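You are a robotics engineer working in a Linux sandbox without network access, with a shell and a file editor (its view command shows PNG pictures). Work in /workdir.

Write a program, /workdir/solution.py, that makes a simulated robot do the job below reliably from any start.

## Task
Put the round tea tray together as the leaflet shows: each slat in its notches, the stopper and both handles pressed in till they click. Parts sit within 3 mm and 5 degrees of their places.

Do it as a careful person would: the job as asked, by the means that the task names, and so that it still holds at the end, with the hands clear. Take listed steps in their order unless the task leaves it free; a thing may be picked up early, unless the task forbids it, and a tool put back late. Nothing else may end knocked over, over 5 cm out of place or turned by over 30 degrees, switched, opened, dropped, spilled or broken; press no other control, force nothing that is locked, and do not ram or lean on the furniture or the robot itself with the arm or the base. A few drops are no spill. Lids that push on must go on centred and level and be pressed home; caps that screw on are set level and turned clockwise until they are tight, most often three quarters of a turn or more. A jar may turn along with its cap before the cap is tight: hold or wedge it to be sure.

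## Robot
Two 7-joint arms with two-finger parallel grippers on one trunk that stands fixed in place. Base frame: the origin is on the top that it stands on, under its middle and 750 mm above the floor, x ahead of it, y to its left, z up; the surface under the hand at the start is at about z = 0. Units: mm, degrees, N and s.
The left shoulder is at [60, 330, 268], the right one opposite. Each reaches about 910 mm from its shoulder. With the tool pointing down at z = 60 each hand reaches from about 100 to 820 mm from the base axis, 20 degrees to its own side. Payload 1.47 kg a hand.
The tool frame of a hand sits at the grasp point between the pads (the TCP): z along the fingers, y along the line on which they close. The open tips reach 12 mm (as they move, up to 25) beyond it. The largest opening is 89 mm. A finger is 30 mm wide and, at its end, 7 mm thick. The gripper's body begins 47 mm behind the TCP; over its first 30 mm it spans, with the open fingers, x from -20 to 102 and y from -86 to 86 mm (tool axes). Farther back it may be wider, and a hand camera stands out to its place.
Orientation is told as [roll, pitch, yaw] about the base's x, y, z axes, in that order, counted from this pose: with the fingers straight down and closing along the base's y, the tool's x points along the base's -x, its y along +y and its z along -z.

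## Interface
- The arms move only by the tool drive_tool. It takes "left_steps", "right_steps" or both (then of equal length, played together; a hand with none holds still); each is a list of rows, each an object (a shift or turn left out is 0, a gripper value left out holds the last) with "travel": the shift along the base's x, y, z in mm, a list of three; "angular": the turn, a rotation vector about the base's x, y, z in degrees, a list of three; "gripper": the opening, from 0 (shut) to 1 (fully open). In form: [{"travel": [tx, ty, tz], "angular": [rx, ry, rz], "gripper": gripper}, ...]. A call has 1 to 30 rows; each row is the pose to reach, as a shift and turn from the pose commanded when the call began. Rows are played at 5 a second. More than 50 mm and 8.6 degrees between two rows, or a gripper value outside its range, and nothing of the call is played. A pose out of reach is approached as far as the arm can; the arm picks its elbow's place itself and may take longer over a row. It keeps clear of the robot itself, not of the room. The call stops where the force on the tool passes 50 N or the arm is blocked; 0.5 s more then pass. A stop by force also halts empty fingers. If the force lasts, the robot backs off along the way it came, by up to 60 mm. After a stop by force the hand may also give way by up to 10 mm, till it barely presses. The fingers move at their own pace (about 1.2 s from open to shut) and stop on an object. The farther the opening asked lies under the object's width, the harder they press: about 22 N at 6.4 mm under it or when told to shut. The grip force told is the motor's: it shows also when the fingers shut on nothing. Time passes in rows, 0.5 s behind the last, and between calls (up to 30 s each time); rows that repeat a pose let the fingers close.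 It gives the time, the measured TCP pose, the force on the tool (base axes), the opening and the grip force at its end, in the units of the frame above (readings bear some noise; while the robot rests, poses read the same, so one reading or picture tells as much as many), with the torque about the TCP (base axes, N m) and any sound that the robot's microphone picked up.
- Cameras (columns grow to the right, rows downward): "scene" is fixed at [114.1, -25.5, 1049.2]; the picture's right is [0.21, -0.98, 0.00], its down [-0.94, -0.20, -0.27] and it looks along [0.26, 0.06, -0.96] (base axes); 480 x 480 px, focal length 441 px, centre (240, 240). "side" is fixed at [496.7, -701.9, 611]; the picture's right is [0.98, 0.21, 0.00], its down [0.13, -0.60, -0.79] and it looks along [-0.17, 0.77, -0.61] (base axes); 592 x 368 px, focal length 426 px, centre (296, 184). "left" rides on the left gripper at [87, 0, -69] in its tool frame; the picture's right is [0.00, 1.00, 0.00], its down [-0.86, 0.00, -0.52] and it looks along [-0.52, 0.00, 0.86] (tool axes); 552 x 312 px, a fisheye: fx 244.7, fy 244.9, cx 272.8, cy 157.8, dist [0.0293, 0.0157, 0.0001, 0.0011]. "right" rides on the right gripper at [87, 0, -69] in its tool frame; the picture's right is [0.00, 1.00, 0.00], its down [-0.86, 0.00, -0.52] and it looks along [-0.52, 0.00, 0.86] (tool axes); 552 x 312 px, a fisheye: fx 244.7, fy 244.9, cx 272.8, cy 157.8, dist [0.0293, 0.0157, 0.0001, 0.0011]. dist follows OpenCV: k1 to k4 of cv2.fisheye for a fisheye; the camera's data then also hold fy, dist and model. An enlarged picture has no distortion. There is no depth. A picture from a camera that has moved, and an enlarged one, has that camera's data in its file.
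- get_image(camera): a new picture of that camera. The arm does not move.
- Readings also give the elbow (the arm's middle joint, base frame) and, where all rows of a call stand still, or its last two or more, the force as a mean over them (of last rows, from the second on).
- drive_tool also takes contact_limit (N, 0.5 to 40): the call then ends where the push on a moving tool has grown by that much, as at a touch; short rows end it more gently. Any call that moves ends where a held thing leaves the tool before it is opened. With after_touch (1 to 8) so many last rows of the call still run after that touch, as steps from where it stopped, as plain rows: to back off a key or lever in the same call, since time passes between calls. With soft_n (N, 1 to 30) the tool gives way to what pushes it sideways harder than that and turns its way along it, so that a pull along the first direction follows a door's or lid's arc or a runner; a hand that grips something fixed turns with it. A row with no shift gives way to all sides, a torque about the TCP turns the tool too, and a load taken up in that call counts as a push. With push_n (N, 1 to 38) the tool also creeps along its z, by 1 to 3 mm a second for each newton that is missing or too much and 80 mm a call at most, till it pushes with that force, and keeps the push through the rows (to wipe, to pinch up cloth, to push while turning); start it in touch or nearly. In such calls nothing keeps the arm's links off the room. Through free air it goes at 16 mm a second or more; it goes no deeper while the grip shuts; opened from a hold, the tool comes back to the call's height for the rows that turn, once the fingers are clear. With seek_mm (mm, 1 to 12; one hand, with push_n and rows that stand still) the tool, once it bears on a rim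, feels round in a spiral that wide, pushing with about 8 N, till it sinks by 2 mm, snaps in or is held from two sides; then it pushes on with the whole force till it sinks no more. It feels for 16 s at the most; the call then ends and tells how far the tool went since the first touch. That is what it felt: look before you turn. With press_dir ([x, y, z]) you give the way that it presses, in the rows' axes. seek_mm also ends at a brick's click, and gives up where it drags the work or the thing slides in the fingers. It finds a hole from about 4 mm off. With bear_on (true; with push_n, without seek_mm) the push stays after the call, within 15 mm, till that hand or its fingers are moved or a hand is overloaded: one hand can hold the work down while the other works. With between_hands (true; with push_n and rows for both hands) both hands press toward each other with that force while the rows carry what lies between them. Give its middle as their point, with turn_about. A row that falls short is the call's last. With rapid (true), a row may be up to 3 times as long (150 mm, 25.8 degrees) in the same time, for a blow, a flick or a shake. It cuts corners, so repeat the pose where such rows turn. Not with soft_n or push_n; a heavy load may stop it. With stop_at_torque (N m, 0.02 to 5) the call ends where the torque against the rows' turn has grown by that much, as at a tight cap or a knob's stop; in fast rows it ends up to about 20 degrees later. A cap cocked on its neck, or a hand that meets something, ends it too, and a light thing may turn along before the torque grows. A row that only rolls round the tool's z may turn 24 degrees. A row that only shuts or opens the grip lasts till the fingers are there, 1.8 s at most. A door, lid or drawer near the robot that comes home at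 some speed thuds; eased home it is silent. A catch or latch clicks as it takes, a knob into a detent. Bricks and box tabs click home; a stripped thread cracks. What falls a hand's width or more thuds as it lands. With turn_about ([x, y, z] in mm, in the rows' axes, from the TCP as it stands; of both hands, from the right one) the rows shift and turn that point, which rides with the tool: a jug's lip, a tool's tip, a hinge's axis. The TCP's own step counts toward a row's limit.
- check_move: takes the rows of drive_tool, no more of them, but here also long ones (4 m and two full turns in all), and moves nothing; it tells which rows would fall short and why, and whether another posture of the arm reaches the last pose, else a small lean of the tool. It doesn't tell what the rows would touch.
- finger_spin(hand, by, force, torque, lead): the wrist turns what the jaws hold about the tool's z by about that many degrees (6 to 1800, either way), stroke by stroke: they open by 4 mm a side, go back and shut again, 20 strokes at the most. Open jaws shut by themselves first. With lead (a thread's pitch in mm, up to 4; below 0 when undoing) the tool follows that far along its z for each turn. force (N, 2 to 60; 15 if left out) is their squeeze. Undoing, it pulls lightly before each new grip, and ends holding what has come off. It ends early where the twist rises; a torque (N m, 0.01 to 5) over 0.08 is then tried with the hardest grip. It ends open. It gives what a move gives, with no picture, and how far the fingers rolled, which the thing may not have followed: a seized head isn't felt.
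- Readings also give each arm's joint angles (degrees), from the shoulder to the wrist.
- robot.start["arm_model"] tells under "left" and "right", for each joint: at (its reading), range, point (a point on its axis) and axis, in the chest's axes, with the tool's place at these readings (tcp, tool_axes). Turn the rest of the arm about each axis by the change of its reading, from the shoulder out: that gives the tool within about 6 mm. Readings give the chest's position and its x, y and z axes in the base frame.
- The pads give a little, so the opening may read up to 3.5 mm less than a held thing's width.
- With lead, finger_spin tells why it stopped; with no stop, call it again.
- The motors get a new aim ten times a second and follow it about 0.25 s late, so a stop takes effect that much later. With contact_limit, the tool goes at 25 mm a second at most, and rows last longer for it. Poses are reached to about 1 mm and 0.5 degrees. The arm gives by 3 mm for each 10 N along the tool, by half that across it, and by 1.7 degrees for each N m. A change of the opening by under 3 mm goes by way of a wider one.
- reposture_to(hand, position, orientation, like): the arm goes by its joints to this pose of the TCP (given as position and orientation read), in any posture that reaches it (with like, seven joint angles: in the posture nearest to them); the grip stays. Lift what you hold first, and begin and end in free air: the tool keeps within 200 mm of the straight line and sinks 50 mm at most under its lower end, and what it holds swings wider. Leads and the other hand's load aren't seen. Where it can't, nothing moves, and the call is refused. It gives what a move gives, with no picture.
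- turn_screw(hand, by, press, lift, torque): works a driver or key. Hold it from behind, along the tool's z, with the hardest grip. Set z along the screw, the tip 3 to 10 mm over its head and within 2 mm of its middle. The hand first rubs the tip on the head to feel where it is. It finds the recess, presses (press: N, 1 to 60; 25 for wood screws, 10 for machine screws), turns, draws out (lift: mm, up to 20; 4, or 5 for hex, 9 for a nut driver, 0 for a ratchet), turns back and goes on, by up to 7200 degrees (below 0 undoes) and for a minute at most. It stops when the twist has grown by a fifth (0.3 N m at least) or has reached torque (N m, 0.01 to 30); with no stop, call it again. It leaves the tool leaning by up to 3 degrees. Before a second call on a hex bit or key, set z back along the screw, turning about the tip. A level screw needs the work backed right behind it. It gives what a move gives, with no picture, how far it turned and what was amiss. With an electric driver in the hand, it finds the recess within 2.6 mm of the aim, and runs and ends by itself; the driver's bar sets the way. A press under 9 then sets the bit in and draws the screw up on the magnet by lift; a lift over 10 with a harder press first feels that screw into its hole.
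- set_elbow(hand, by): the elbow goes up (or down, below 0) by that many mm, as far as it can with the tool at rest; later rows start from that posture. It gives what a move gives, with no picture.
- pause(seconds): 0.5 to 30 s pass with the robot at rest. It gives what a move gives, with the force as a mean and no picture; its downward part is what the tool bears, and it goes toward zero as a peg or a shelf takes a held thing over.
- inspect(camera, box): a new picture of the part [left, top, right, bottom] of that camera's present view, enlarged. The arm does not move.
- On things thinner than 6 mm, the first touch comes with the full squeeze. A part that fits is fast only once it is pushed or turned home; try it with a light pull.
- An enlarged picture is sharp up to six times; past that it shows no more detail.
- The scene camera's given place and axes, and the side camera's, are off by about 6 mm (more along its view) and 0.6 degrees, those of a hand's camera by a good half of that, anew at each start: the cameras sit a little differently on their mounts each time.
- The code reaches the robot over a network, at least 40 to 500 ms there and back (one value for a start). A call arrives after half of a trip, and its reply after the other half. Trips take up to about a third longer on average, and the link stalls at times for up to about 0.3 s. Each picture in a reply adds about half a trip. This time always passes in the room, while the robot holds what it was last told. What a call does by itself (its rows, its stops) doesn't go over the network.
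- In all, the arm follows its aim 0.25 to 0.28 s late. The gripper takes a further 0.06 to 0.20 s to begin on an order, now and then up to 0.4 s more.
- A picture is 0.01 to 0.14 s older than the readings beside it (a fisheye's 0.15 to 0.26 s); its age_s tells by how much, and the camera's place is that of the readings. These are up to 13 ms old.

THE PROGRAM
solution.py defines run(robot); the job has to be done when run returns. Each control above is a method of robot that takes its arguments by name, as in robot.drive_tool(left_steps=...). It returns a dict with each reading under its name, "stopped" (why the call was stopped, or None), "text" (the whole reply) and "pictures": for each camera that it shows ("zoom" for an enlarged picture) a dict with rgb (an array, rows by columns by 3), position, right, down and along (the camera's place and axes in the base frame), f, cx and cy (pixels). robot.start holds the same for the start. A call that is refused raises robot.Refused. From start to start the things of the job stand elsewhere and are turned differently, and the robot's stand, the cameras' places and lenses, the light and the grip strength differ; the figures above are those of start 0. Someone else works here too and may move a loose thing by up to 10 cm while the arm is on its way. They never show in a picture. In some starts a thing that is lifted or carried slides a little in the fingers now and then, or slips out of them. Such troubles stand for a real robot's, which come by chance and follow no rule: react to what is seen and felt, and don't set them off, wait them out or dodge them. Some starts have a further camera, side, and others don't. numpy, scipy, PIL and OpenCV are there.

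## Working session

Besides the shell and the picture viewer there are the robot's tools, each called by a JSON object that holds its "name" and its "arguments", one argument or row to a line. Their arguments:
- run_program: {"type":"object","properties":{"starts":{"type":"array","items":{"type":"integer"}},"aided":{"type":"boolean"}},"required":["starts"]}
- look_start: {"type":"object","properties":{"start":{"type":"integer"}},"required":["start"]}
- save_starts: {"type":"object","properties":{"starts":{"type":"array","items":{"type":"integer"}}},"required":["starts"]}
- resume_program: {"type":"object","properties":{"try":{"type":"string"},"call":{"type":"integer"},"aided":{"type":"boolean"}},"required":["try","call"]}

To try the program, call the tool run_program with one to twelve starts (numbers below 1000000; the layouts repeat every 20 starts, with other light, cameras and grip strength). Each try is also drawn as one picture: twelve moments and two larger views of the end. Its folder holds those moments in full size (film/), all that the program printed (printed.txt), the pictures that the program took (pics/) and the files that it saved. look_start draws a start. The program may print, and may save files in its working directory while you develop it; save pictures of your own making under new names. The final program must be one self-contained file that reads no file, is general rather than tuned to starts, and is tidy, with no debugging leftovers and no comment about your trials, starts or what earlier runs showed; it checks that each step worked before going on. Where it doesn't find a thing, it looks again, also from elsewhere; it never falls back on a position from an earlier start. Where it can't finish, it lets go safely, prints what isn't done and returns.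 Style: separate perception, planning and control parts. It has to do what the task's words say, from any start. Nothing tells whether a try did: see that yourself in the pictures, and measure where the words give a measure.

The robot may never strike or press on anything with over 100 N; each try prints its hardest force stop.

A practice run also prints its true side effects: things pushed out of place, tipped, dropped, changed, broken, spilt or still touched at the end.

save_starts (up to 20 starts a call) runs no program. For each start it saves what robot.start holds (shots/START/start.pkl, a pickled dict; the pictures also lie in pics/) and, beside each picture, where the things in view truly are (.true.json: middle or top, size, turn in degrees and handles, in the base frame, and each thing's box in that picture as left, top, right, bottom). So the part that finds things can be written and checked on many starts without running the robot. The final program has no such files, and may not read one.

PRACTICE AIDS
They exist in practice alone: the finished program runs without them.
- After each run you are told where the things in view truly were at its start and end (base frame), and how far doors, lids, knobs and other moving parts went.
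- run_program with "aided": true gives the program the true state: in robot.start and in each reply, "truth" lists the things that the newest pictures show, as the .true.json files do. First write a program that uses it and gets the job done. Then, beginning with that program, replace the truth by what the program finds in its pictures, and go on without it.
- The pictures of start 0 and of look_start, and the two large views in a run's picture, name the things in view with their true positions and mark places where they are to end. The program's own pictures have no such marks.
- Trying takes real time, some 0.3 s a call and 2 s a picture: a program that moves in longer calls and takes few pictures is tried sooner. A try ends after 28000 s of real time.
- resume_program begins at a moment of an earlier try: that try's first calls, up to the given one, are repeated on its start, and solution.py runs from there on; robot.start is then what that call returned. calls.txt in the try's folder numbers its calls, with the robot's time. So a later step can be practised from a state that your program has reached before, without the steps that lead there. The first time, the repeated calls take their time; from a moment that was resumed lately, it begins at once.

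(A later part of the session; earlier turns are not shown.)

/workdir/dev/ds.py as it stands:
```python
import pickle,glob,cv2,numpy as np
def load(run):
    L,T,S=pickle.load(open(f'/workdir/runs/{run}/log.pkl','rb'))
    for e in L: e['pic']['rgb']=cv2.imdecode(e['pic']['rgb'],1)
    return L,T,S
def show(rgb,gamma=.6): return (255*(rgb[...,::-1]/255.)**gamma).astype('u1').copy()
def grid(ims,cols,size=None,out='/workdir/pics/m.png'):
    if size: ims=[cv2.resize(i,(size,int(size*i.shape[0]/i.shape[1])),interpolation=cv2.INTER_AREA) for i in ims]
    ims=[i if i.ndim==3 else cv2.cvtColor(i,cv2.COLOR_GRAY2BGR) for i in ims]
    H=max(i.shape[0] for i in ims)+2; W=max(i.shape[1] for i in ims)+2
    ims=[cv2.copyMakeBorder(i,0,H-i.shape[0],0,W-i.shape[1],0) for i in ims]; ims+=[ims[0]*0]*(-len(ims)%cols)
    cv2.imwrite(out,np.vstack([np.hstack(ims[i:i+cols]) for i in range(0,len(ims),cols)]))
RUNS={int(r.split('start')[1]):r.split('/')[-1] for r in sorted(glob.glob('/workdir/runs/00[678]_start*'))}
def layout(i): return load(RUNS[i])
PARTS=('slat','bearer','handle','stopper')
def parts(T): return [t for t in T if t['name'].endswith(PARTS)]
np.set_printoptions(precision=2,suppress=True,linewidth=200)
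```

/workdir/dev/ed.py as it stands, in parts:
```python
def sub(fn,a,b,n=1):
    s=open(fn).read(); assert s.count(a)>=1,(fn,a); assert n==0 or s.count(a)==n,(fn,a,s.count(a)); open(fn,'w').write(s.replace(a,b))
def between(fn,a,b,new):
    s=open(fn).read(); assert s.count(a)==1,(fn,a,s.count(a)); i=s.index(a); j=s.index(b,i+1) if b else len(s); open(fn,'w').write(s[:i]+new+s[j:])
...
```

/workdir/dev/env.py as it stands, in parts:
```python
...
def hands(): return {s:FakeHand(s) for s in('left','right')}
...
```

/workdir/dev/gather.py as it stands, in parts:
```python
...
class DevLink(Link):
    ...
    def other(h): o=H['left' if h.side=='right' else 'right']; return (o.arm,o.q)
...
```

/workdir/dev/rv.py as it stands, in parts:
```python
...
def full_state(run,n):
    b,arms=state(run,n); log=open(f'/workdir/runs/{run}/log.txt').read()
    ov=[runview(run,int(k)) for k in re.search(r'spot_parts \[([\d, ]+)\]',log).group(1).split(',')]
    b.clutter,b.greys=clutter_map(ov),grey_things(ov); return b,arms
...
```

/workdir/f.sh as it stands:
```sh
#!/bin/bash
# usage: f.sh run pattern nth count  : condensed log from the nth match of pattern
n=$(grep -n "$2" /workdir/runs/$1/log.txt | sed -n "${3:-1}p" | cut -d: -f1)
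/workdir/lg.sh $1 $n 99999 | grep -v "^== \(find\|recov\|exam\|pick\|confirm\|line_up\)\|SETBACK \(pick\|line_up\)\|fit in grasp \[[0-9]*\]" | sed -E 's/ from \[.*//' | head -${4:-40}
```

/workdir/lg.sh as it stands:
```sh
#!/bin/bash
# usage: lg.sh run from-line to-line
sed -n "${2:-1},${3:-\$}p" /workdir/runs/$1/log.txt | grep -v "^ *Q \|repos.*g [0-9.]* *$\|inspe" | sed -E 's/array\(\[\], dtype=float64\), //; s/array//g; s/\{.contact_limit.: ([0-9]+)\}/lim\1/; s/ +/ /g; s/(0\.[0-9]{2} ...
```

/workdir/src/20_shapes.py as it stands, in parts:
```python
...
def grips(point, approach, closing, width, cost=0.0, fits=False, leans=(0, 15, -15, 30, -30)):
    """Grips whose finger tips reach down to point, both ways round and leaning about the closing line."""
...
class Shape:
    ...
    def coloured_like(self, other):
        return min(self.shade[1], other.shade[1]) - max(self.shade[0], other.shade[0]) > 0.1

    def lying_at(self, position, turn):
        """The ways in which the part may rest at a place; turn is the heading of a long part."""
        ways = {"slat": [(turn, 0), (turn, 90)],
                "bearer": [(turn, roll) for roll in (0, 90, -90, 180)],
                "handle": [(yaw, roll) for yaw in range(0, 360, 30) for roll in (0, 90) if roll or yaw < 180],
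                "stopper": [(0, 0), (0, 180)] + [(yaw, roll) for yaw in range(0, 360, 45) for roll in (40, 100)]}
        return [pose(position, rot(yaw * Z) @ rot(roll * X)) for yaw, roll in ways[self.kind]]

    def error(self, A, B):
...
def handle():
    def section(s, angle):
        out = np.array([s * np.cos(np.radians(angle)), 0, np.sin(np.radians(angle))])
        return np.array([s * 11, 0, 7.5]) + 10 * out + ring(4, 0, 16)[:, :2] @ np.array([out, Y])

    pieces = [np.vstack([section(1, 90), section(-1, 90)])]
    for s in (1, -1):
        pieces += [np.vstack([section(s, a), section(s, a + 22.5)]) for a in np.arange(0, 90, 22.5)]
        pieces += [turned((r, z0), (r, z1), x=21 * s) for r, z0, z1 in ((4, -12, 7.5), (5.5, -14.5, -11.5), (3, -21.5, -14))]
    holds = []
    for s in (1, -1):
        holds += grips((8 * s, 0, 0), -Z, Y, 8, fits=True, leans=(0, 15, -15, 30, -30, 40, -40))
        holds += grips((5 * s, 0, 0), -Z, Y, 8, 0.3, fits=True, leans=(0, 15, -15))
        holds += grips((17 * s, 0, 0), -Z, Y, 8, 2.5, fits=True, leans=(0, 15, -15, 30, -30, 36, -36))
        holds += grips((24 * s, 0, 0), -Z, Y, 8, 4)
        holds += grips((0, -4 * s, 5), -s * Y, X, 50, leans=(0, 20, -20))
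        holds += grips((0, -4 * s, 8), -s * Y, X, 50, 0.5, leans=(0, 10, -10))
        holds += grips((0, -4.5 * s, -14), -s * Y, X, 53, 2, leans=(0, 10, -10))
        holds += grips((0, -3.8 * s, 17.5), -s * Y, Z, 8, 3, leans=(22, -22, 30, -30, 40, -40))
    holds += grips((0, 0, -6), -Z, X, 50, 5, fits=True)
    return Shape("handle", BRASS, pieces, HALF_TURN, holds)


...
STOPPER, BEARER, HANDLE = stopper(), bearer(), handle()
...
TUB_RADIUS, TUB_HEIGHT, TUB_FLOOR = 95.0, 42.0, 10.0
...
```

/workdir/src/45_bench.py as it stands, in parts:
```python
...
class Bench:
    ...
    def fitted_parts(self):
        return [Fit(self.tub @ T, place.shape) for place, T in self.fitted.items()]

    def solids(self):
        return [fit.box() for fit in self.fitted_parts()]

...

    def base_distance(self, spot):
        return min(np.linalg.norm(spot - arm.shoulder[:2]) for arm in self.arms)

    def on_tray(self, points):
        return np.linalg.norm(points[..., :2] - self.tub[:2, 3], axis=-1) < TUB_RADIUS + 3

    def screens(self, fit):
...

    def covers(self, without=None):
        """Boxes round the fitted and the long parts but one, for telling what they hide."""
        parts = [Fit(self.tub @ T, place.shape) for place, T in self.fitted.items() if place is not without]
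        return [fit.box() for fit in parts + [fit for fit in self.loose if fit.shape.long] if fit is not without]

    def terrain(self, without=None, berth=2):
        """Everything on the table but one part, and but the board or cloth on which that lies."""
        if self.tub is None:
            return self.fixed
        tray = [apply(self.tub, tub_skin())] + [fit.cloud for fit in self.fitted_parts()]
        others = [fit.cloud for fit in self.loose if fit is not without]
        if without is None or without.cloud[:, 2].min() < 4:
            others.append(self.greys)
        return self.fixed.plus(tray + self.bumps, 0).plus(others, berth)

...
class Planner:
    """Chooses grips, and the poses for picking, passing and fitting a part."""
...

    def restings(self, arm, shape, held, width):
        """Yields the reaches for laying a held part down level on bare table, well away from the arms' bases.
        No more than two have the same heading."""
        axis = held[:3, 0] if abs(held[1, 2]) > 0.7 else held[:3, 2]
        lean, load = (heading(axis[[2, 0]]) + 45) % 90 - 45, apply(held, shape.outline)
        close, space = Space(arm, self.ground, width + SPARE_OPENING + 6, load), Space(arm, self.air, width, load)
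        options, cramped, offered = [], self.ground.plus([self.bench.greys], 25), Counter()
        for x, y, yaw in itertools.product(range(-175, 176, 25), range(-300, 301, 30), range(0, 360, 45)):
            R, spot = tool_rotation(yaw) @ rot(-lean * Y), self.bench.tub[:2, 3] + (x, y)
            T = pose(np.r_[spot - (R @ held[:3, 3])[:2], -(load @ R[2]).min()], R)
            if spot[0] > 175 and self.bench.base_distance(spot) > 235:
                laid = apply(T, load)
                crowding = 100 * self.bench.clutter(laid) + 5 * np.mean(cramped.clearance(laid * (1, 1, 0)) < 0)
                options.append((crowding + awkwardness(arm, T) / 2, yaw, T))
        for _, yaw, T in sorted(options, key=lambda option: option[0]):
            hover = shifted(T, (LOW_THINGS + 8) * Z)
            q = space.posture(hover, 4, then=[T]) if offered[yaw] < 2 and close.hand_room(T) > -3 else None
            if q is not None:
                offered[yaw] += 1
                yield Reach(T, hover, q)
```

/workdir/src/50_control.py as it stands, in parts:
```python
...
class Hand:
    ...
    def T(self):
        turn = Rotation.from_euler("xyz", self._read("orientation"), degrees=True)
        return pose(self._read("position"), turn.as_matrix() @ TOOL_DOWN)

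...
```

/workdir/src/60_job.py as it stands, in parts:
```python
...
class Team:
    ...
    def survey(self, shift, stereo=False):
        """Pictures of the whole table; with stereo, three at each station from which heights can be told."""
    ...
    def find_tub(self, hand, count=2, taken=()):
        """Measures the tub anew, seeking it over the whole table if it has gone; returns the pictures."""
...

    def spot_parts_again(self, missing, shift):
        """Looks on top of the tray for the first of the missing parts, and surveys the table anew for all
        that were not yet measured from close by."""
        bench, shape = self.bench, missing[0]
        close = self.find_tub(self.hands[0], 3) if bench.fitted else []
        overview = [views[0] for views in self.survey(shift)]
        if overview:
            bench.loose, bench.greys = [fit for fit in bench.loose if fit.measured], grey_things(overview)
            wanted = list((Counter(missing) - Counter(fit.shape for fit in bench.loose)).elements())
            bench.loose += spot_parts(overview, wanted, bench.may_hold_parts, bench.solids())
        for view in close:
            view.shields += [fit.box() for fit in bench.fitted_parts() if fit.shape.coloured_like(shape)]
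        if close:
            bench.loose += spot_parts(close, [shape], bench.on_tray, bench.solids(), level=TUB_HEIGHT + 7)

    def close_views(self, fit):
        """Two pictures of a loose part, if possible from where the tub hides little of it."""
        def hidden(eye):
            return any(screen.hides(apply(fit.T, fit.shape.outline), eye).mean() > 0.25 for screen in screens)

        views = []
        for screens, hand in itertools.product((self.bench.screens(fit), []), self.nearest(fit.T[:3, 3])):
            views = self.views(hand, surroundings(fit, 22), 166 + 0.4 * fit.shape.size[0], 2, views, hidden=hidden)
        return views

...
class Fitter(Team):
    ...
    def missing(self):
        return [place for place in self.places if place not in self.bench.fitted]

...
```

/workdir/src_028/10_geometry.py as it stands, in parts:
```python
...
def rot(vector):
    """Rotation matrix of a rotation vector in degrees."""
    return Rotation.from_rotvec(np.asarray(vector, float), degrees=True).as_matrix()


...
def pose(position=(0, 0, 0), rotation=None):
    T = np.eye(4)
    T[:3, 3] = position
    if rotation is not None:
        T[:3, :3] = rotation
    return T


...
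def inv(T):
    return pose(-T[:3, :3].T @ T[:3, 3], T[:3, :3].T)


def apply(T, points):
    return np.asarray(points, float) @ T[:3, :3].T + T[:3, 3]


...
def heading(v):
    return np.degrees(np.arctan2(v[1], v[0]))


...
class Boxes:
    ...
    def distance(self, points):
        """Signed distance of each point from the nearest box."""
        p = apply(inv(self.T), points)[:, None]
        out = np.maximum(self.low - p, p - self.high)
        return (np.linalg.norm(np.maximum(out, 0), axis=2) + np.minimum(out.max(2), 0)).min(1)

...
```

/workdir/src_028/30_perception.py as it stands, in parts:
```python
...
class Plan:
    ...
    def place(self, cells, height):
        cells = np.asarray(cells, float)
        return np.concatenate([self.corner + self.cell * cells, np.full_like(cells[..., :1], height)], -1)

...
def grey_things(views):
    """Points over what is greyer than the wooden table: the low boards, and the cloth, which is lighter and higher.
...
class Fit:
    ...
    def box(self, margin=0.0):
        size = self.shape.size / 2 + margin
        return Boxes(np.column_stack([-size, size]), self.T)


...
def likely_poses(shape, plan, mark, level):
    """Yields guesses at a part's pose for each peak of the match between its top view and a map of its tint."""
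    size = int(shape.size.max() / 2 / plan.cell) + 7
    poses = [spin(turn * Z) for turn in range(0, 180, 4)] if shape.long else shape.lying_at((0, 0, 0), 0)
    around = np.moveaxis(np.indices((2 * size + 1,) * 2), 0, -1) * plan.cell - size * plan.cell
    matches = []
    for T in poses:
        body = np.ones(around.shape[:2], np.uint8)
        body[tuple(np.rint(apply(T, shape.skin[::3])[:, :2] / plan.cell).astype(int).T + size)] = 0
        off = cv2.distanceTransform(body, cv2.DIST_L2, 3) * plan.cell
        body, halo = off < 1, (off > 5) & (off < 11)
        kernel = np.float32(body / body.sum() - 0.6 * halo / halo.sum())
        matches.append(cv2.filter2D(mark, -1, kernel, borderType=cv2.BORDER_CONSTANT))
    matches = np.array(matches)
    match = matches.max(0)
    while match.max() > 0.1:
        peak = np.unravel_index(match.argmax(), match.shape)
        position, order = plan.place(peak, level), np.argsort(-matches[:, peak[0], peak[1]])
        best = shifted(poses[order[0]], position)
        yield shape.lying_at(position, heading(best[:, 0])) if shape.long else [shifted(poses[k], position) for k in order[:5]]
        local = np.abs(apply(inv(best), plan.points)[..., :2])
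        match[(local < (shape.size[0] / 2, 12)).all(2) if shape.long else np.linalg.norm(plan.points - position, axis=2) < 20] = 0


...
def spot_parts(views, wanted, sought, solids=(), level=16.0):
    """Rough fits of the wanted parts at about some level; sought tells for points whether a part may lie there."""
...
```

```bash
cd /workdir; ./f.sh 032_start937 "INJECT short pale" 1 110 | grep -v "check\|spot_parts" | cut -c1-170
```

```text
 INJECT short pale slat over [371.5 -49.2 96.1] yaw 90.0 pitch 0.0 roll 0.0
 #471 l (2, 0.28) -> [371.5, -49.6, 119.4] F [-0.7, -0.8, 0.4] o 25.1 
 TRUE short pale slat [372. -49. 35.] 90.0 0
 #472 l (2, 0.0) -> [371.5, -49.6, 119.3] F [0.0, -0.2, 0.8] o 0.0 
 #473 l (2, 0.0) -> [371.5, -49.5, 119.3] F [0.7, 0.2, -0.1] o 0.0 
 m_tub [478, 480, 482] [302. -50.1 0.1] yaw 0.3 pitch -0.0 roll -0.0 s 0.67 l 526
 m_tub [478, 480, 482] [302. -50.1 0.1] yaw 0.3 pitch -0.0 roll -0.0 s 0.67 l 526
== survey
 m_part [499, 501] short pale slat [369.7 -49.4 37.1] yaw 90.4 pitch 0.6 roll 22.5 s 0.73 l 351
== make_room short pale slat[369.7 -49.4 37.1]
== slide short pale slat[369.7 -49.4 37.1]
 #502 l (2, 0.0) -> [310.0, 330.0, 337.7] F [0.6, 0.1, 0.3] o 0.0 
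 #509 l (3, [0., -0., -12.8]) lim3 -> [357.2, 3.9, 80.2] F [-0.1, 0.2, 0.7] o 0.0 
 #510 l (14, [0., 0., -15.]) lim3 -> [356.9, 3.2, 64.7] F [-0.4, 0.0, 0.4] o 0.0 
 #511 l (16, [0.2, -35., 0.]) lim4 -> [356.9, -14.3, 64.9] F [0.6, 0.2, 0.7] o 0.0 row 10 : TOUCH 
 TRUE short dark slat [347. -52. 35.] -93.0 0
 TRUE short pale slat [370. -60. 35.] 85.0 0
 #512 l (2, [-0., 3., 0.]) -> [357.5, -11.9, 64.8] F [-0.2, 0.1, -0.8] o 0.0 
 #513 l (5, [0., 0., 50.]) -> [357.3, -10.4, 115.3] F [0.1, 0.0, -1.1] o 0.0 
 m_part [518, 520] None
 m_part [522, 524] None
 m_part [528, 530] short pale slat [302.9 299.2 18.7] yaw 109.1 pitch 0.4 roll -1.4 s 0.79 l 389
 #531 l (2, 0.24) -> [305.6, 294.8, 128.1] F [0.0, -0.3, -0.2] o 21.8 
== grasp left T [302.5 298.9 41.9] yaw -70.9 pitch -0.4 roll -178.6 grip (13, 0.0, [0., 0., 23.2]) short pale slat[302.9 299.2 18.7]
 fit in grasp [528, 530, 534] short pale slat [302.9 299.2 18.5] yaw 109.0 pitch 0.5 roll -1.0 s 0.78 l 389
 #535 l (5, [0.7, 0.4, -33.6]) lim5 -> [301.6, 299.6, 56.4] F [-0.3, 0.3, -0.1] o 21.8 
 #536 l (11, [0.3, 0.2, -14.]) lim3 -> [301.7, 299.3, 42.3] F [0.3, -0.5, 0.1] o 21.8 
 #537 l (2, 0.0) -> [301.7, 299.3, 42.4] F [0.8, -0.1, -0.2] o 12.9 
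 #538 l (8, [0., 0., 9.]) lim8 -> [302.5, 298.7, 51.6] F [0.3, 0.4, 0.8] o 12.9 
 TRUE short pale slat [303. 299. 26.] -71.0 0
 #539 l (7, [0., 0., 44.7]) lim8 -> [302.8, 299.7, 95.2] F [-0.8, -0.2, 0.1] o 12.9 
 TRUE short pale slat [303. 300. 70.] -71.0 0
 m_held [541] short pale slat [372.4 -53.6 76.2] yaw 90.7 pitch -5.7 roll 2.0 s 0.71 l 211
 m_held [541, 544, 547] short pale slat [372.5 -48.8 68.8] yaw 90.1 pitch -0.2 roll 0.9 s 0.59 l 330
 held [0.4 0. 26.2] yaw 180.0 pitch 0.1 roll -179.3 13
 m_tub [541] [301.9 -50. 0.2] yaw 0.2 pitch -0.0 roll -0.0 s 0.80 l 213
== insert left short pale slat[69. 0. 35.] [371.1 -49.5 61.3] yaw -90.1 pitch -0.0 roll -179.3
 #548 l (2, [-0.4, -0.4, 0.1]) -> [371.4, -48.9, 95.0] F [-0.5, 1.1, 0.3] o 12.8 
 #549 l (5, [0., 0., -23.7]) lim4 -> [371.6, -48.9, 74.7] F [0.0, -0.3, 1.2] o 12.8 row 5 : TOUCH 
 SETBACK insert Setback it met something above its place
 #550 l (4, [0., 0., 19.5]) lim8 -> [371.4, -47.9, 94.1] F [0.2, 0.5, 0.4] o 12.8 
 m_held [554] short pale slat [371.2 -54.3 76.6] yaw 90.7 pitch -6.5 roll 2.0 s 0.73 l 214
 m_held [554, 557, 560] short pale slat [371.5 -49.9 70.8] yaw 90.2 pitch -0.3 roll 0.3 s 0.64 l 332
 held [0.2 -0. 26.6] yaw 179.9 pitch 0.2 roll -179.2 13
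 m_tub [554] [301.6 -50.1 0.2] yaw 0.1 pitch -0.0 roll -0.0 s 0.83 l 222
== insert left short pale slat[69. 0. 35.] [370.8 -49.7 61.7] yaw -90.3 pitch -0.2 roll -179.3
 #561 l (2, [-0.3, -0.3, -0.2]) -> [370.4, -50.2, 97.0] F [1.0, 0.7, 0.1] o 12.8 
 #562 l (6, [0., 0., -25.3]) lim4 -> [370.8, -49.1, 74.4] F [0.4, -0.8, 1.0] o 12.8 row 6 : TOUCH 
 SETBACK insert Setback it met something above its place
 #563 l (4, [0., 0., 20.2]) lim8 -> [370.5, -48.8, 94.5] F [-0.3, -0.5, -0.4] o 12.8 
 m_held [567] short pale slat [371.1 -55.1 74.7] yaw 89.5 pitch -11.1 roll 0.6 s 0.72 l 222
 m_held [567, 570, 573] short pale slat [371.4 -50.1 71.3] yaw 89.6 pitch 0.2 roll -0.3 s 0.63 l 330
 held [-0.1 -0. 26.7] yaw 180.0 pitch 0.1 roll -179.4 13
 m_tub [567] [301.8 -50. 0.2] yaw 0.1 pitch -0.0 roll -0.0 s 0.83 l 219
== insert left short pale slat[69. 0. 35.] [370.9 -50. 61.9] yaw -90.2 pitch -0.1 roll -179.4
 #574 l (2, [0.1, -0.2, 0.]) -> [371.1, -49.7, 97.6] F [0.2, 0.2, -0.3] o 12.8 
 #575 l (6, [0., 0., -25.7]) lim4 -> [370.8, -49.9, 74.6] F [0.0, -0.1, 0.6] o 12.8 row 6 : TOUCH 
 SETBACK insert Setback it met something above its place
 #576 l (4, [0., 0., 20.1]) lim8 -> [371.2, -50.4, 94.3] F [0.1, 0.2, 0.0] o 12.8 
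== put_down left
 #580 l (9, [0., -0., -39.]) lim3 -> [176.5, -110.0, 58.5] F [-0.3, -0.7, 0.3] o 12.8 
 #581 l (24, [0., 0., -33.]) lim3 -> [177.4, -109.9, 32.8] F [-0.5, 1.0, -0.4] o 12.8 row 20 : TOUCH 
 #582 l (2, 0.24) -> [177.4, -109.9, 32.8] F [0.3, -0.5, 0.3] o 21.9 
 #583 l (6, [0., -0., 25.]) lim6 -> [177.0, -110.0, 58.3] F [0.0, -1.2, 0.7] o 21.9 
 #584 l (4, [0., 0., 50.]) -> [176.1, -109.6, 108.1] F [-0.4, 0.5, -0.5] o 21.9 
 m_part [589, 591] short pale slat [177.1 -110.1 7.2] yaw 135.1 pitch -0.1 roll -0.7 s 0.81 l 428
 #592 r (2, 0.24) -> [182.3, -109.3, 114.6] F [-0.1, -0.6, 1.1] o 21.9 
== grasp right T [176.9 -110.2 30.4] yaw 135.1 pitch -0.1 roll 179.3 grip (13, 0.0, [0., 0., 23.2]) short pale slat[177.1 -110.1 7.2]
 fit in grasp [589, 591, 595] short pale slat [177.1 -110.2 7.1] yaw 135.2 pitch -0.2 roll -0.7 s 0.79 l 416
 #596 r (6, [0.4, 0.2, -44.6]) lim5 -> [177.7, -110.6, 44.9] F [-0.7, -0.5, -0.1] o 21.9 
 #597 r (11, [0.1, 0.1, -14.]) lim3 -> [177.8, -109.8, 31.2] F [0.0, 0.2, 0.2] o 21.9 
 #598 r (2, 0.0) -> [177.5, -110.0, 31.1] F [0.2, 0.8, 1.8] o 12.9 
 #599 r (8, [0., 0., 9.]) lim8 -> [177.1, -109.3, 39.0] F [0.1, 0.1, 0.2] o 12.9 
 #600 r (8, [0., 0., 55.9]) lim8 -> [176.1, -109.5, 95.7] F [0.3, -0.3, -0.1] o 12.9 
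 m_held [602] short pale slat [371.1 -43.6 73.1] yaw 90.5 pitch 17.0 roll 0.2 s 0.60 l 238
 m_held [602, 605] short pale slat [370.9 -50.5 70.3] yaw 91.9 pitch -0.9 roll -0.1 s 0.57 l 311
 held [-0.6 -0.2 24.3] yaw -2.0 pitch 0.7 roll 179.9 13
 m_tub [602] [301.4 -49.9 0.2] yaw 0.2 pitch 0.0 roll -0.0 s 0.68 l 132
== insert right short pale slat[69. 0. 35.] [371.4 -49.4 59.5] yaw 87.9 pitch 0.7 roll -179.9
 #606 r (2, [0.1, 0.6, -0.3]) -> [371.3, -49.3, 94.4] F [0.3, 0.5, 0.5] o 12.9 
 #607 r (6, [0., 0., -25.1]) lim4 -> [371.1, -49.9, 73.3] F [-0.6, 0.4, 2.1] o 12.9 row 6 : TOUCH 
 SETBACK insert Setback it met something above its place
 #608 r (4, [0., 0., 19.]) lim8 -> [371.6, -49.5, 93.4] F [0.5, 0.7, -0.6] o 12.9 
 m_held [612] short pale slat [371.8 -44.3 75.6] yaw 88.6 pitch 12.7 roll -0.1 s 0.59 l 212
 m_held [612, 615] short pale slat [371.4 -49.2 71.4] yaw 89.4 pitch 0.5 roll -2.8 s 0.55 l 280
 held [0.1 -0.2 23.7] yaw -1.3 pitch 0.2 roll 177.0 13
 m_tub [612] [301.8 -50.6 0.2] yaw 0.4 pitch 0.0 roll -0.0 s 0.78 l 126
== insert right short pale slat[69. 0. 35.] [372.7 -50.1 58.8] yaw 88.7 pitch 0.1 roll -177.0
 #616 r (2, [1.3, -0.7, -0.3]) -> [372.8, -50.4, 95.0] F [-0.2, -0.4, -0.3] o 12.9 
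 #617 r (6, [0., 0., -26.2]) lim4 -> [372.6, -49.4, 73.2] F [-0.2, -1.2, 0.7] o 12.9 row 6 : TOUCH 
 SETBACK insert Setback it met something above its place
 #618 r (4, [0., 0., 18.5]) lim8 -> [372.1, -49.8, 91.6] F [-0.1, 0.5, 0.6] o 12.9 
 m_held [622] short pale slat [371.7 -44.4 72.] yaw 88.6 pitch 15.1 roll 0.2 s 0.62 l 220
 m_held [622, 625] short pale slat [371.4 -50. 69.6] yaw 88.9 pitch 0.7 roll -3.5 s 0.56 l 294
 held [-0.6 0.1 25.3] yaw -0.4 pitch -0.5 roll 173.8 13
 m_tub [622] [301.4 -50.5 0.2] yaw 0.2 pitch 0.0 roll -0.0 s 0.73 l 168
```

```bash
cd /workdir; ./f.sh 032_start915 "INJECT handle" 1 200 | grep -v "check\|spot_parts\|m_tub\|lim8\|, 50.\])\|(2, 0\.\|lim3.*o 0.0 $" | uniq -c | cut -c6-170 | head -70
```

```text
 1  INJECT handle over [302.6 57.9 94.2] yaw 0.3 pitch 0.0 roll 0.2
 1  TRUE brass handle [310. 57. 64.] -88.0 0
 1 == survey
 1  m_part [508, 510] handle [183.5 -274.8 9.5] yaw -141.2 pitch -7.6 roll 97.6 s 0.66 l 242
 1 == grasp right T [169.3 -259.6 32.2] yaw 34.7 pitch -22.1 roll 171.8 grip (8, 5.25, [-1.5, 25.2, 17.5]) handle[183.5 -274.8 9.5]
 1  fit in grasp [508, 510, 514] handle [183.7 -274.8 9.7] yaw -141.4 pitch -7.9 roll 97.3 s 0.63 l 244
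 1  #515 r (7, [-12., -17.9, -49.4]) lim5 -> [172.6, -256.6, 46.0] F [-0.6, 0.5, -0.8] o 16.8 
 1  #516 r (11, [-3.2, -4.6, -12.8]) lim3 -> [170.1, -259.6, 33.3] F [-0.5, 1.3, -0.2] o 16.8 
 1  TRUE brass handle [183. -275. 18.] -180.0 96
 1  TRUE brass handle [197. -255. 72.] -180.0 96
 1 == pass_over right handle[0. 106.1 55.3]
 1  SETBACK pass_over Misheld it cannot be fitted from this grip
 1 == put_down right
 1  #521 r (9, [0., 0., -39.]) lim3 -> [165.4, 23.8, 56.2] F [0.4, 0.2, -1.3] o 7.9 
 1  #522 r (24, [0., 0., -33.]) lim3 -> [166.1, 24.3, 30.6] F [-0.6, -0.6, -0.7] o 7.9 row 20 : TOUCH 
 1  #524 r (6, [8.8, 8.8, 21.7]) lim6 -> [175.0, 32.1, 54.7] F [0.2, -0.3, -0.3] o 16.9 
 1  m_part [529, 531] handle [176.2 10.6 5.2] yaw -135.5 pitch -0.1 roll 94.0 s 0.73 l 252
 1 == grasp left T [169.4 17.4 25.4] yaw -45.4 pitch -6.0 roll -179.9 grip (50, 0.75, [0., 20.8, 8.2]) handle[176.2 10.6 5.2]
 1  fit in grasp [529, 531, 535] handle [176.1 10.6 5.3] yaw -135.4 pitch 0.1 roll 94.5 s 0.74 l 249
 1  #536 l (6, [-3.5, 3.6, -47.]) lim5 -> [170.4, 18.4, 38.7] F [-1.6, -0.2, -0.2] o 59.2 
 1  #537 l (11, [-1., 1.1, -13.9]) lim3 -> [169.8, 17.2, 33.0] F [-0.2, -0.3, -0.1] o 59.5 row 6 : TOUCH 
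 1  #538 l (8, [-0.2, 0.2, -2.2]) -> [169.2, 17.0, 32.3] F [-0.4, -0.5, 2.4] T [-0.05, 0.05, -0.01] o 59.5 
 1  SETBACK grasp Setback the fingers met something on the way down
 1  m_part [543, 545] None
 1 == survey
 1  m_part [569, 571] handle [124.2 -17.1 5.] yaw -134.9 pitch 0.1 roll 92.8 s 0.71 l 251
 1 == make_room handle[124.2 -17.1 5.]
 6 == slide handle[124.2 -17.1 5.]
 1  #575 r (7, [0., 0., -43.9]) lim3 -> [129.6, -69.1, 47.5] F [-0.2, 0.2, -0.5] o 0.3 
 1  #576 r (14, [0., 0., -15.]) lim3 -> [128.9, -67.3, 34.0] F [0.2, -1.0, 0.2] o 0.3 
 1  #577 r (10, [0., 21., 0.]) lim4 -> [129.0, -47.7, 33.1] F [0.3, 0.0, 0.5] o 0.3 
 1  #578 r (2, [0., -3., 0.]) -> [129.0, -50.6, 33.3] F [-0.3, -0.8, 0.0] o 0.3 
 1  m_part [586, 588] None
 1 == survey
 1  m_part [612, 614] handle [124.2 -17. 5.] yaw -134.9 pitch 0.2 roll 93.0 s 0.69 l 253
 1 == make_room handle[124.2 -17. 5.]
 2 == slide handle[124.2 -17. 5.]
 1  #618 r (7, [0., 0., -43.9]) lim3 -> [120.3, 7.4, 49.5] F [-0.4, 0.1, -0.2] o 0.3 
 1  #619 r (14, [0., 0., -15.]) lim3 -> [119.5, 8.2, 34.1] F [0.1, -0.5, -0.3] o 0.3 
 1  #620 r (10, [14.8, -14.8, 0.]) lim4 -> [131.7, -3.4, 34.8] F [0.2, 0.1, -1.0] o 0.3 row 10 : TOUCH 
 1  #621 r (2, [-2.1, 2.1, 0.]) -> [129.1, -2.0, 35.2] F [-0.1, 0.8, -0.4] o 0.3 
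 1  m_part [625, 628] handle [131.9 -27. 5.2] yaw -141.0 pitch 0.6 roll 92.7 s 0.72 l 248
 1 == grasp right T [128.2 -22.1 27.3] yaw -51.2 pitch -17.3 roll 179.4 grip (50, 1.0, [0., 22.4, 5.1]) handle[131.9 -27. 5.2]
 1  fit in grasp [625, 628, 634] handle [131.9 -26.7 4.8] yaw -140.7 pitch 0.4 roll 94.3 s 0.72 l 242
 1  #635 r (7, [-9.7, 11.7, -48.]) lim5 -> [131.2, -24.4, 42.2] F [-0.1, 0.5, 0.0] o 59.3 
 1  #636 r (11, [-2.7, 3.2, -13.4]) lim3 -> [128.4, -21.5, 27.5] F [0.0, -0.3, 0.1] o 59.3 
 1 == pass_over right handle[0. 106.1 55.3]
 1  m_held [643, 644] handle [290.4 -24.3 131.1] yaw 179.4 pitch -0.3 roll 55.4 s 0.74 l 187
 1  held [11.1 -0.2 19.4] yaw 90.1 pitch 0.5 roll -69.6 50
 1  #645 l (4, [0.7, -27.7, -19.5]) -> [285.5, 36.5, 173.5] F [-0.7, 1.0, -0.1] o 17.0 
 1  #646 l (5, [-0.2, -29.6, -20.4]) lim4 -> [285.6, 8.3, 152.9] F [-0.3, -0.4, 0.0] o 17.0 
 1  #647 l (8, [-0.1, -11.5, -7.9]) lim3 -> [285.2, -4.4, 145.9] F [0.3, 0.2, 0.5] o 17.0 
 1  #650 r (6, [-0., -20.5, 14.3]) lim6 -> [291.0, -54.3, 166.4] F [0.1, -0.5, -0.5] o 59.7 
 1  #651 r (4, [-0., -41., 28.7]) -> [290.6, -95.4, 193.7] F [0.4, -0.4, 0.9] o 59.7 
 1  m_held [655] handle [304.9 52.5 98.2] yaw 176.9 pitch -5.6 roll 1.4 s 0.59 l 109
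 1  m_held [655, 658] handle [305.5 52.3 93.8] yaw 178.9 pitch -12.2 roll -0.5 s 0.50 l 122
 1  held [6.9 -0.2 25.5] yaw -179.2 pitch 11.2 roll 178.8 8
 1 == insert left handle[0. 106.1 55.3] [300.4 56.4 81.7] yaw 0.6 pitch -11.2 roll 179.0
 1  #659 l (3, [1.8, 3.7, -4.]) -> [297.8, 60.2, 106.3] F [-0.5, -1.1, 0.4] o 7.6 
 1  #660 l (4, [2.5, -4., -12.5]) lim4 -> [300.2, 56.9, 93.3] F [0.3, 0.0, -0.7] o 7.6 
 1  #661 l (18, [0., 0., -16.]) lim6 -> [300.7, 56.4, 78.5] F [-0.3, 1.3, 2.7] o 7.6 
 1  #664 l (6, [4.8, 0.5, 24.5]) lim6 -> [305.6, 56.7, 101.1] F [-1.1, 0.9, -0.2] o 16.8 
 1  #665 l (3, [0., 0., 35.]) -> [305.6, 56.4, 138.6] F [-0.1, -0.6, -0.4] o 16.8 
 1 == fill handle[0. -106.1 55.3]
 1 == survey
 1  m_part [694, 697] handle [318.1 80.4 20.6] yaw -176.7 pitch 0.3 roll 145.3 s 0.71 l 175
 1 == make_room handle[318.1 80.4 20.6]
 1 == slide handle[318.1 80.4 20.6]
 1  #703 l (10, [21., 0., 0.]) lim4 -> [296.0, 89.2, 34.7] F [-1.6, 2.5, 1.5] o 0.0 
 1  #704 l (2, [-3., 0., 0.]) -> [293.3, 88.5, 35.4] F [0.5, 0.9, 0.5] o 0.0 
```

```bash
cd /workdir/dev; cat env.py ed.py; cat > t2.py <<'E'
from rv import *
run='032_start913'; import glob
n=sorted(int(re.search(r'state_(\d+)',f)[1]) for f in glob.glob(f'/workdir/runs/{run}/state_*'))[0]
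b,arms=full_state(run,n); b.loose=[f for f in b.loose if f.shape is not STOPPER]
P=Planner(b)
seen=set()
for g in STOPPER.grips:
    key=(g.width,round(g.cost,2),round(g.T[2,3]),round(g.T[2,2],2))
    if key in seen: continue
    seen.add(key); held=inv(g.T)
    r=list(P.restings(arms[0],STOPPER,held,g.width)); print(key,len(r), r and (r[0].T[:3,2].round(2),r[0].T[2,3].round(1)))
E
python t2.py
```

```text
import sys,time; sys.path.insert(0,'/workdir/dev')
from ds import *
for f in ['00_head','10_geometry','20_shapes','30_perception','40_planning','45_bench']: exec(compile(open(__import__('os').environ.get('SRC','/workdir/src')+f'/{f}.py').read(),f,'exec'))
cv2.setNumThreads(1)
class FakeHand:
    def __init__(s,side): s.side=side; s.camera_error=np.zeros(6)
def toolT(r,s): return pose(r[s+'_position'],Rotation.from_euler('xyz',r[s+'_orientation'],degrees=True).as_matrix()@TOOL_DOWN)
def mkview(e,H,mode='mix',S=None):
    p=e['pic']; s=e['side']; C=pose(p['position'],frame_from(x=p['right'],z=p['along'])); Tt=toolT(e['read'],s)
    if mode=='tcp': C=Tt@CAMERA_MOUNT
    if mode=='mix': C=blend(C,Tt@CAMERA_MOUNT,.5)
    if mode=='fk': C=Arm(s,S).tool(np.array(e['read'][s+'_joint angles']))[0]@CAMERA_MOUNT
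    v=View(p,C,H[s],[gripper_boxes(e['read'][s+'_opening']).at(Tt)]); v.rgb=p['rgb']; v.e=e; return v
def shift_of(T):
    return np.array([t for t in T if t['name']=='electric kettle'][0]['centre'][:2])-(511,-140)
def hands(): return {s:FakeHand(s) for s in('left','right')}
import os
def calibrated(i,cache=True):
    L,T,S=layout(i); H=hands(); fn=f'/workdir/dev/cal_{i}.pkl'
    if cache and os.path.exists(fn): e,tub=pickle.load(open(fn,'rb'))
    else:
        T0=spot_tub([mkview(e,H) for e in L if e['tag']=='survey' and e['k']==0]); e={}
        for s in H:
            f=measure_tub(T0,[mkview(e,H) for e in L if e['tag']=='tub' and e['side']==s],rough=True,calibrate=True); e[s]=f.mount; tub=f.T
            print(i,s,round(f.support,2),f.T[:2,3]-shift_of(T)-(302,0),end=' ')
        print(); pickle.dump((e,tub),open(fn,'wb'))
    for s in H: H[s].camera_error=e[s]
    return L,T,S,H,tub
def shape_of(name):
    return {'red drain stopper':STOPPER,'notched bearer':BEARER,'brass handle':HANDLE}.get(name) or [s for s in SLATS if s.name==name][0]
def overlay(v,fits,size=None,crop=True):
    im=show(v.rgb); U=[]
    for f,c in zip(fits,[(0,0,255),(255,255,0),(0,255,0)]*9):
        px=silhouette(f.T,v,v.T,f.shape)[1]; U.append(px)
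        for u in px: cv2.circle(im,tuple(int(round(x*8)) for x in u),5,c,-1,cv2.LINE_AA,3)
    return im
def describe(f):
    T=f.T; return f"{T[:3,3].round(1)} yaw {heading(T[:,0]):.1f} tilt {angle_between(T[:3,2],Z):.1f} s {f.support:.2f} l {f.length:.0f}"
def sub(fn,a,b,n=1):
    s=open(fn).read(); assert s.count(a)>=1,(fn,a); assert n==0 or s.count(a)==n,(fn,a,s.count(a)); open(fn,'w').write(s.replace(a,b))
def between(fn,a,b,new):
    s=open(fn).read(); assert s.count(a)==1,(fn,a,s.count(a)); i=s.index(a); j=s.index(b,i+1) if b else len(s); open(fn,'w').write(s[:i]+new+s[j:])
H,G,S,P,L,B,C,J=['/workdir/src/'+x+'.py' for x in('00_head','10_geometry','20_shapes','30_perception','40_planning','45_bench','50_control','60_job')]
(14, 0.0, 24, np.float64(-1.0)) 16 (array([ 0.,  0., -1.]), np.float64(35.3))
(19, 0.0, -26, np.float64(1.0)) 16 (array([ 0.,  0., -1.]), np.float64(36.8))
(19, 0.0, -15, np.float64(0.0)) 16 (array([ 0.,  0., -1.]), np.float64(29.3))
(19, 0.45, -18, np.float64(0.16)) 12 (array([ 0.  ,  0.16, -0.99]), np.float64(27.3))
(14, 0.56, 27, np.float64(-0.97)) 15 (array([ 0.  ,  0.26, -0.97]), np.float64(38.4))
(19, 0.8, -20, np.float64(0.28)) 7 (array([ 0.  ,  0.28, -0.96]), np.float64(25.4))
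(14, 1.0, 28, np.float64(-1.0)) 16 (array([ 0.,  0., -1.]), np.float64(39.3))
(19, 1.0, -30, np.float64(0.94)) 16 (array([ 0.34, -0.  , -0.94]), np.float64(40.6))
(9, 1.0, -31, np.float64(1.0)) 16 (array([ 0.,  0., -1.]), np.float64(41.6))
(14, 1.21, 28, np.float64(-0.93)) 15 (array([ 0.37, -0.  , -0.93]), np.float64(39.3))
(19, 1.5, -26, np.float64(1.0)) 16 (array([ 0.,  0., -1.]), np.float64(36.8))
(14, 2.0, 32, np.float64(-0.94)) 15 (array([ 0.34, -0.  , -0.94]), np.float64(43.1))
(14, 2.25, 29, np.float64(-0.87)) 15 (array([ 0.5 , -0.  , -0.87]), np.float64(39.7))
(19, 2.56, -5, np.float64(0.42)) 16 (array([ 0.42, -0.  , -0.91]), np.float64(33.0))
(19, 2.56, -2, np.float64(-0.42)) 15 (array([-0.  , -0.42, -0.91]), np.float64(33.0))
(14, 3.42, 29, np.float64(-0.8)) 14 (array([ 0.6, -0. , -0.8]), np.float64(39.6))
(19, 4.06, -8, np.float64(0.57)) 14 (array([ 0.57, -0.  , -0.82]), np.float64(33.2))
(19, 4.06, 1, np.float64(-0.57)) 15 (array([ 0.  ,  0.57, -0.82]), np.float64(33.2))
(14, 4.84, 28, np.float64(-0.72)) 15 (array([ 0.69, -0.  , -0.72]), np.float64(39.1))
(19, 6.06, -12, np.float64(0.71)) 9 (array([ 0.71, -0.  , -0.71]), np.float64(32.5))
(19, 6.06, 5, np.float64(-0.71)) 0 []
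```

```bash
cd /workdir; cp -r src src_032; cd dev; cat > e1.py <<'E'
from ed import *
# shapes
sub(S,'''                "handle": [(yaw, roll) for yaw in range(0, 360, 30) for roll in (0, 90) if roll or yaw < 180],
                "stopper": [(0, 0), (0, 180)] + [(yaw, roll) for yaw in range(0, 360, 45) for roll in (40, 100)]}
        return [pose(position, rot(yaw * Z) @ rot(roll * X)) for yaw, roll in ways[self.kind]]
''','''                "handle": [(yaw, roll) for yaw in range(0, 360, 30) for roll in (0, 90, 180) if roll == 90 or yaw < 180],
                "stopper": [(0, 0), (0, 180)] + [(yaw, roll) for yaw in range(0, 360, 45) for roll in (40, 100)]}
        on_end = [rot(yaw * Z) @ rot(90 * Y) for yaw in range(0, 360, 30) if self.kind == "handle"]
        return [pose(position, R) for R in [rot(yaw * Z) @ rot(roll * X) for yaw, roll in ways[self.kind]] + on_end]
''')
sub(S,'''        holds += grips((0, -3.8 * s, 17.5), -s * Y, Z, 8, 3, leans=(22, -22, 30, -30, 40, -40))
''','''        holds += grips((0, -3.8 * s, 17.5), -s * Y, Z, 8, 3, leans=(22, -22, 30, -30, 40, -40))
        holds += grips((26 * s, 0, -4), Z, Y, 11, 3) + grips((13 * s, 0, -17), -s * X, Y, 11, 3)
        holds += grips((11 * s, 0, 15), -s * X, Y, 8, 4)
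''')
# perception
sub(P,"for k in order[:5]]","for k in order[:8]]")
# bench
sub(B,'''        return np.linalg.norm(points[..., :2] - self.tub[:2, 3], axis=-1) < TUB_RADIUS + 3
''','''        """Whether points lie in the tub, or over it or its ears."""
        x, y, z = np.moveaxis(np.abs(apply(inv(self.tub), points)), -1, 0)
        return (np.hypot(x, y) < TUB_RADIUS + 3) | ((x < 45) & (y < 128) & (z > TUB_HEIGHT))
''')
between(B,"    def covers(self, without=None):","    def terrain(",'''    def covers(self, *without):
        """Boxes round the fitted and the long parts but some, for telling what they hide."""
        parts = [Fit(self.tub @ T, place.shape) for place, T in self.fitted.items() if place not in without]
        return [fit.box() for fit in parts + [fit for fit in self.loose if fit.shape.long] if fit not in without]

''')
sub(B,'''    def base_distance(self, spot):''','''    def forget(self, shape):
        self.loose = [fit for fit in self.loose if fit.shape is not shape]

    def neighbour(self, fit):
        """The loose part that lies closest to one, if it may be in the fingers' way."""
        gaps = {other: other.box().distance(fit.cloud).min() for other in self.loose if other is not fit}
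        return min((other for other in gaps if gaps[other] < 16), key=gaps.get, default=None)

    def base_distance(self, spot):''')
sub(B,'''    def restings(self, arm, shape, held, width):
        """Yields the reaches for laying a held part down level on bare table, well away from the arms' bases.
        No more than two have the same heading."""
        axis = held[:3, 0] if abs(held[1, 2]) > 0.7 else held[:3, 2]
        lean, load = (heading(axis[[2, 0]]) + 45) % 90 - 45, apply(held, shape.outline)
''','''    def restings(self, arm, shape, held, width, level):
        """Yields the reaches for laying a held part down on bare table, well away from the arms' bases: level, or
        else with the fingers straight down. No more than two have the same heading."""
        axis = held[:3, 0] if abs(held[1, 2]) > 0.7 else held[:3, 2]
        lean, load = level * ((heading(axis[[2, 0]]) + 45) % 90 - 45), apply(held, shape.outline)
''')
sub(B,'''            T = pose(np.r_[spot - (R @ held[:3, 3])[:2], -(load @ R[2]).min()], R)
''','''            T = pose(np.r_[spot - (R @ held[:3, 3])[:2], -min(load @ R[2], default=0)], R)
''',) if 0 else None
# job
between(J,"    def spot_parts_again(self, missing, shift):","    def close_views(",'''    def spot_on_tray(self, shape):
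        """Looks for a part that has fallen on the tray; a handle may stand there, or lie."""
        bench, views = self.bench, self.find_tub(self.hands[0], 4)
        for view in views:
            view.shields += [fit.box() for fit in bench.fitted_parts() if fit.shape.coloured_like(shape)]
        levels = [TUB_HEIGHT + 7] + [TUB_HEIGHT + 20] * (shape is HANDLE)
        fits = [fit for level in levels for fit in spot_parts(views, [shape], bench.on_tray, bench.solids(), level)]
        bench.loose += sorted(fits, key=lambda fit: fit.support)[-1:]

    def spot_parts_again(self, missing, shift):
        """Surveys the table anew for the missing parts that were not yet measured from close by,
        and looks on the tray for the first of them."""
        bench, overview = self.bench, [views[0] for views in self.survey(shift)]
        if overview:
            bench.loose, bench.greys = [fit for fit in bench.loose if fit.measured], grey_things(overview)
            wanted = list((Counter(missing) - Counter(fit.shape for fit in bench.loose)).elements())
            bench.loose += spot_parts(overview, wanted, bench.may_hold_parts, bench.solids())
        if bench.fitted:
            self.spot_on_tray(missing[0])

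''')
E
grep -n "def apply" -A6 ../src/10_geometry.py; grep -n "def hides" -A14 ../src/10_geometry.py;  grep -n "def distance" -A10 ../src/10_geometry.py; sed -n 1,45p ../src/40_planning.py
```

```text
39:def apply(T, points):
40-    return np.asarray(points, float) @ T[:3, :3].T + T[:3, 3]
41-
42-
43-def shifted(T, shift):
44-    return pose(shift) @ T
45-
120:    def hides(self, points, eye, margin=0.0):
121-        """Which points a box covers as seen from eye."""
122-        back = inv(self.T)
123-        origin = apply(back, eye)
124-        ray = (apply(back, points) - origin)[:, None] + 1e-9
125-        a, b = (self.low - margin - origin) / ray, (self.high + margin - origin) / ray
126-        enter, leave = np.minimum(a, b).max(2), np.maximum(a, b).min(2)
127-        return ((enter < leave) & (enter < 1) & (enter > 0)).any(1)
128-
129-    def corners(self):
130-        pick = np.array(list(itertools.product((0, 1), repeat=3)), bool)
131-        return apply(self.T, np.where(pick[None], self.high[:, None], self.low[:, None]))
132-
133-    def surface(self, step):
134-        """Points on the boxes' faces."""
114:    def distance(self, points):
115-        """Signed distance of each point from the nearest box."""
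116-        p = apply(inv(self.T), points)[:, None]
117-        out = np.maximum(self.low - p, p - self.high)
118-        return (np.linalg.norm(np.maximum(out, 0), axis=2) + np.minimum(out.max(2), 0)).min(1)
119-
120-    def hides(self, points, eye, margin=0.0):
121-        """Which points a box covers as seen from eye."""
122-        back = inv(self.T)
123-        origin = apply(back, eye)
124-        ray = (apply(back, points) - origin)[:, None] + 1e-9
# ======================================================================
# Planning: kinematics, clearance, routes and the choice of grips
# ======================================================================

class Setback(Exception):
    """A step did not work out; the job looks again and tries anew."""
    weight = 1


class Lost(Setback):
    """A part was not found, though the table was surveyed from all sides."""
    weight = 5


class Blocked(Setback):
    """The arm did not get to a posture."""


class Misheld(Setback):
    """A part cannot be used as it sits in the fingers."""


class Dropped(Setback):
    """A part of some shape has left the fingers."""

    def __init__(self, shape):
        super().__init__("it slipped out of the fingers")
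        self.shape = shape


class Terrain:
    """Height map of what the arms keep off, within a fence on either side."""

    CORNER = np.array([-250, -800])

    def __init__(self, fence, heights=None):
        self.fence = fence
        self.heights = np.zeros((1150, 1600), np.float32) if heights is None else heights

    def _cells(self, points):
        cells = np.rint(points[..., :2] - self.CORNER).astype(int)
        return np.clip(cells, 0, np.array(self.heights.shape) - 1)

    def plus(self, clouds, margin):
        """This terrain with point clouds added, each grown sideways by margin."""
```

```bash
cd /workdir/dev; grep -n "^class Space" -A42 ../src/40_planning.py | head -60
```

```text
209:class Space:
210-    """Where one arm may go: over the terrain, clear of itself and of the other arm, with what it holds."""
211-
212-    AROUND = np.vstack([ring(1, 0, 10), ring(0.7, -0.7, 6), -Z])
213-
214-    def __init__(self, arm, terrain, opening, load=None, other=None, hands_meet=False):
215-        self.arm, self.terrain, self.other, self.hands_meet = arm, terrain, other, hands_meet
216-        self.skin = gripper_skin(round(opening))
217-        if load is not None:
218-            self.skin = np.vstack([self.skin, load])
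219-
220-    def clearances(self, q, wrist_berth=18):
221-        """For each posture, the room left at many places on the arm: first over the terrain, then off the robot.
222-        Only in straight moves does the robot let its wrist come close to its shoulder."""
223-        arm = self.arm
224-        tools, balls = arm.tool(q), arm.balls(q)
225-        links = balls[:, arm.link_balls, None] + arm.radii[arm.link_balls, None, None] * self.AROUND
226-        hand = self.skin @ tools[:, :3, :3].transpose(0, 2, 1) + tools[:, None, :3, 3]
227-        rooms = [self.terrain.clearance(hand), self.terrain.clearance(links.reshape(len(tools), -1, 3)) - 3]
228-        outer, inner, berths = arm.ball_links >= 4, arm.ball_links <= 1, arm.radii + wrist_berth * (arm.ball_links == 4)
229-        rooms.append(self._between(balls[:, outer], berths[outer], balls[:, inner], berths[inner]).min(2))
230-        rooms.append(np.linalg.norm(balls[..., :2] - POST, axis=2) - arm.radii - POST_RADIUS + 15)
231-        centres, radii, on_hand = self.other or arm.opposite
232-        room = self._between(balls, arm.radii, centres[None], radii) - 10
233-        if self.hands_meet:
234-            room[:, np.outer(arm.ball_links == 6, on_hand)] = np.inf
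235-        else:
236-            rooms.append(self._between(hand[:, ::-1][:, :200:4], np.zeros(50), centres[None], radii).min(2))
237-        return np.hstack(rooms + [room.min(2)])
238-
239-    @staticmethod
240-    def _between(a, a_radii, b, b_radii):
241-        return np.linalg.norm(a[:, :, None] - b[:, None], axis=3) - a_radii[:, None] - b_radii
242-
243-    def hand_room(self, T):
244-        return self.terrain.clearance(apply(T, self.skin)).min()
245-
246-    def posture(self, T, margin, near=None, then=()):
247-        """A clear posture at T from which the tool can go straight on through further poses, or None."""
248-        if self.hand_room(T) < margin:
249-            return None
250-        options = self.arm.postures(T)
251-        if near is not None and len(options):
```

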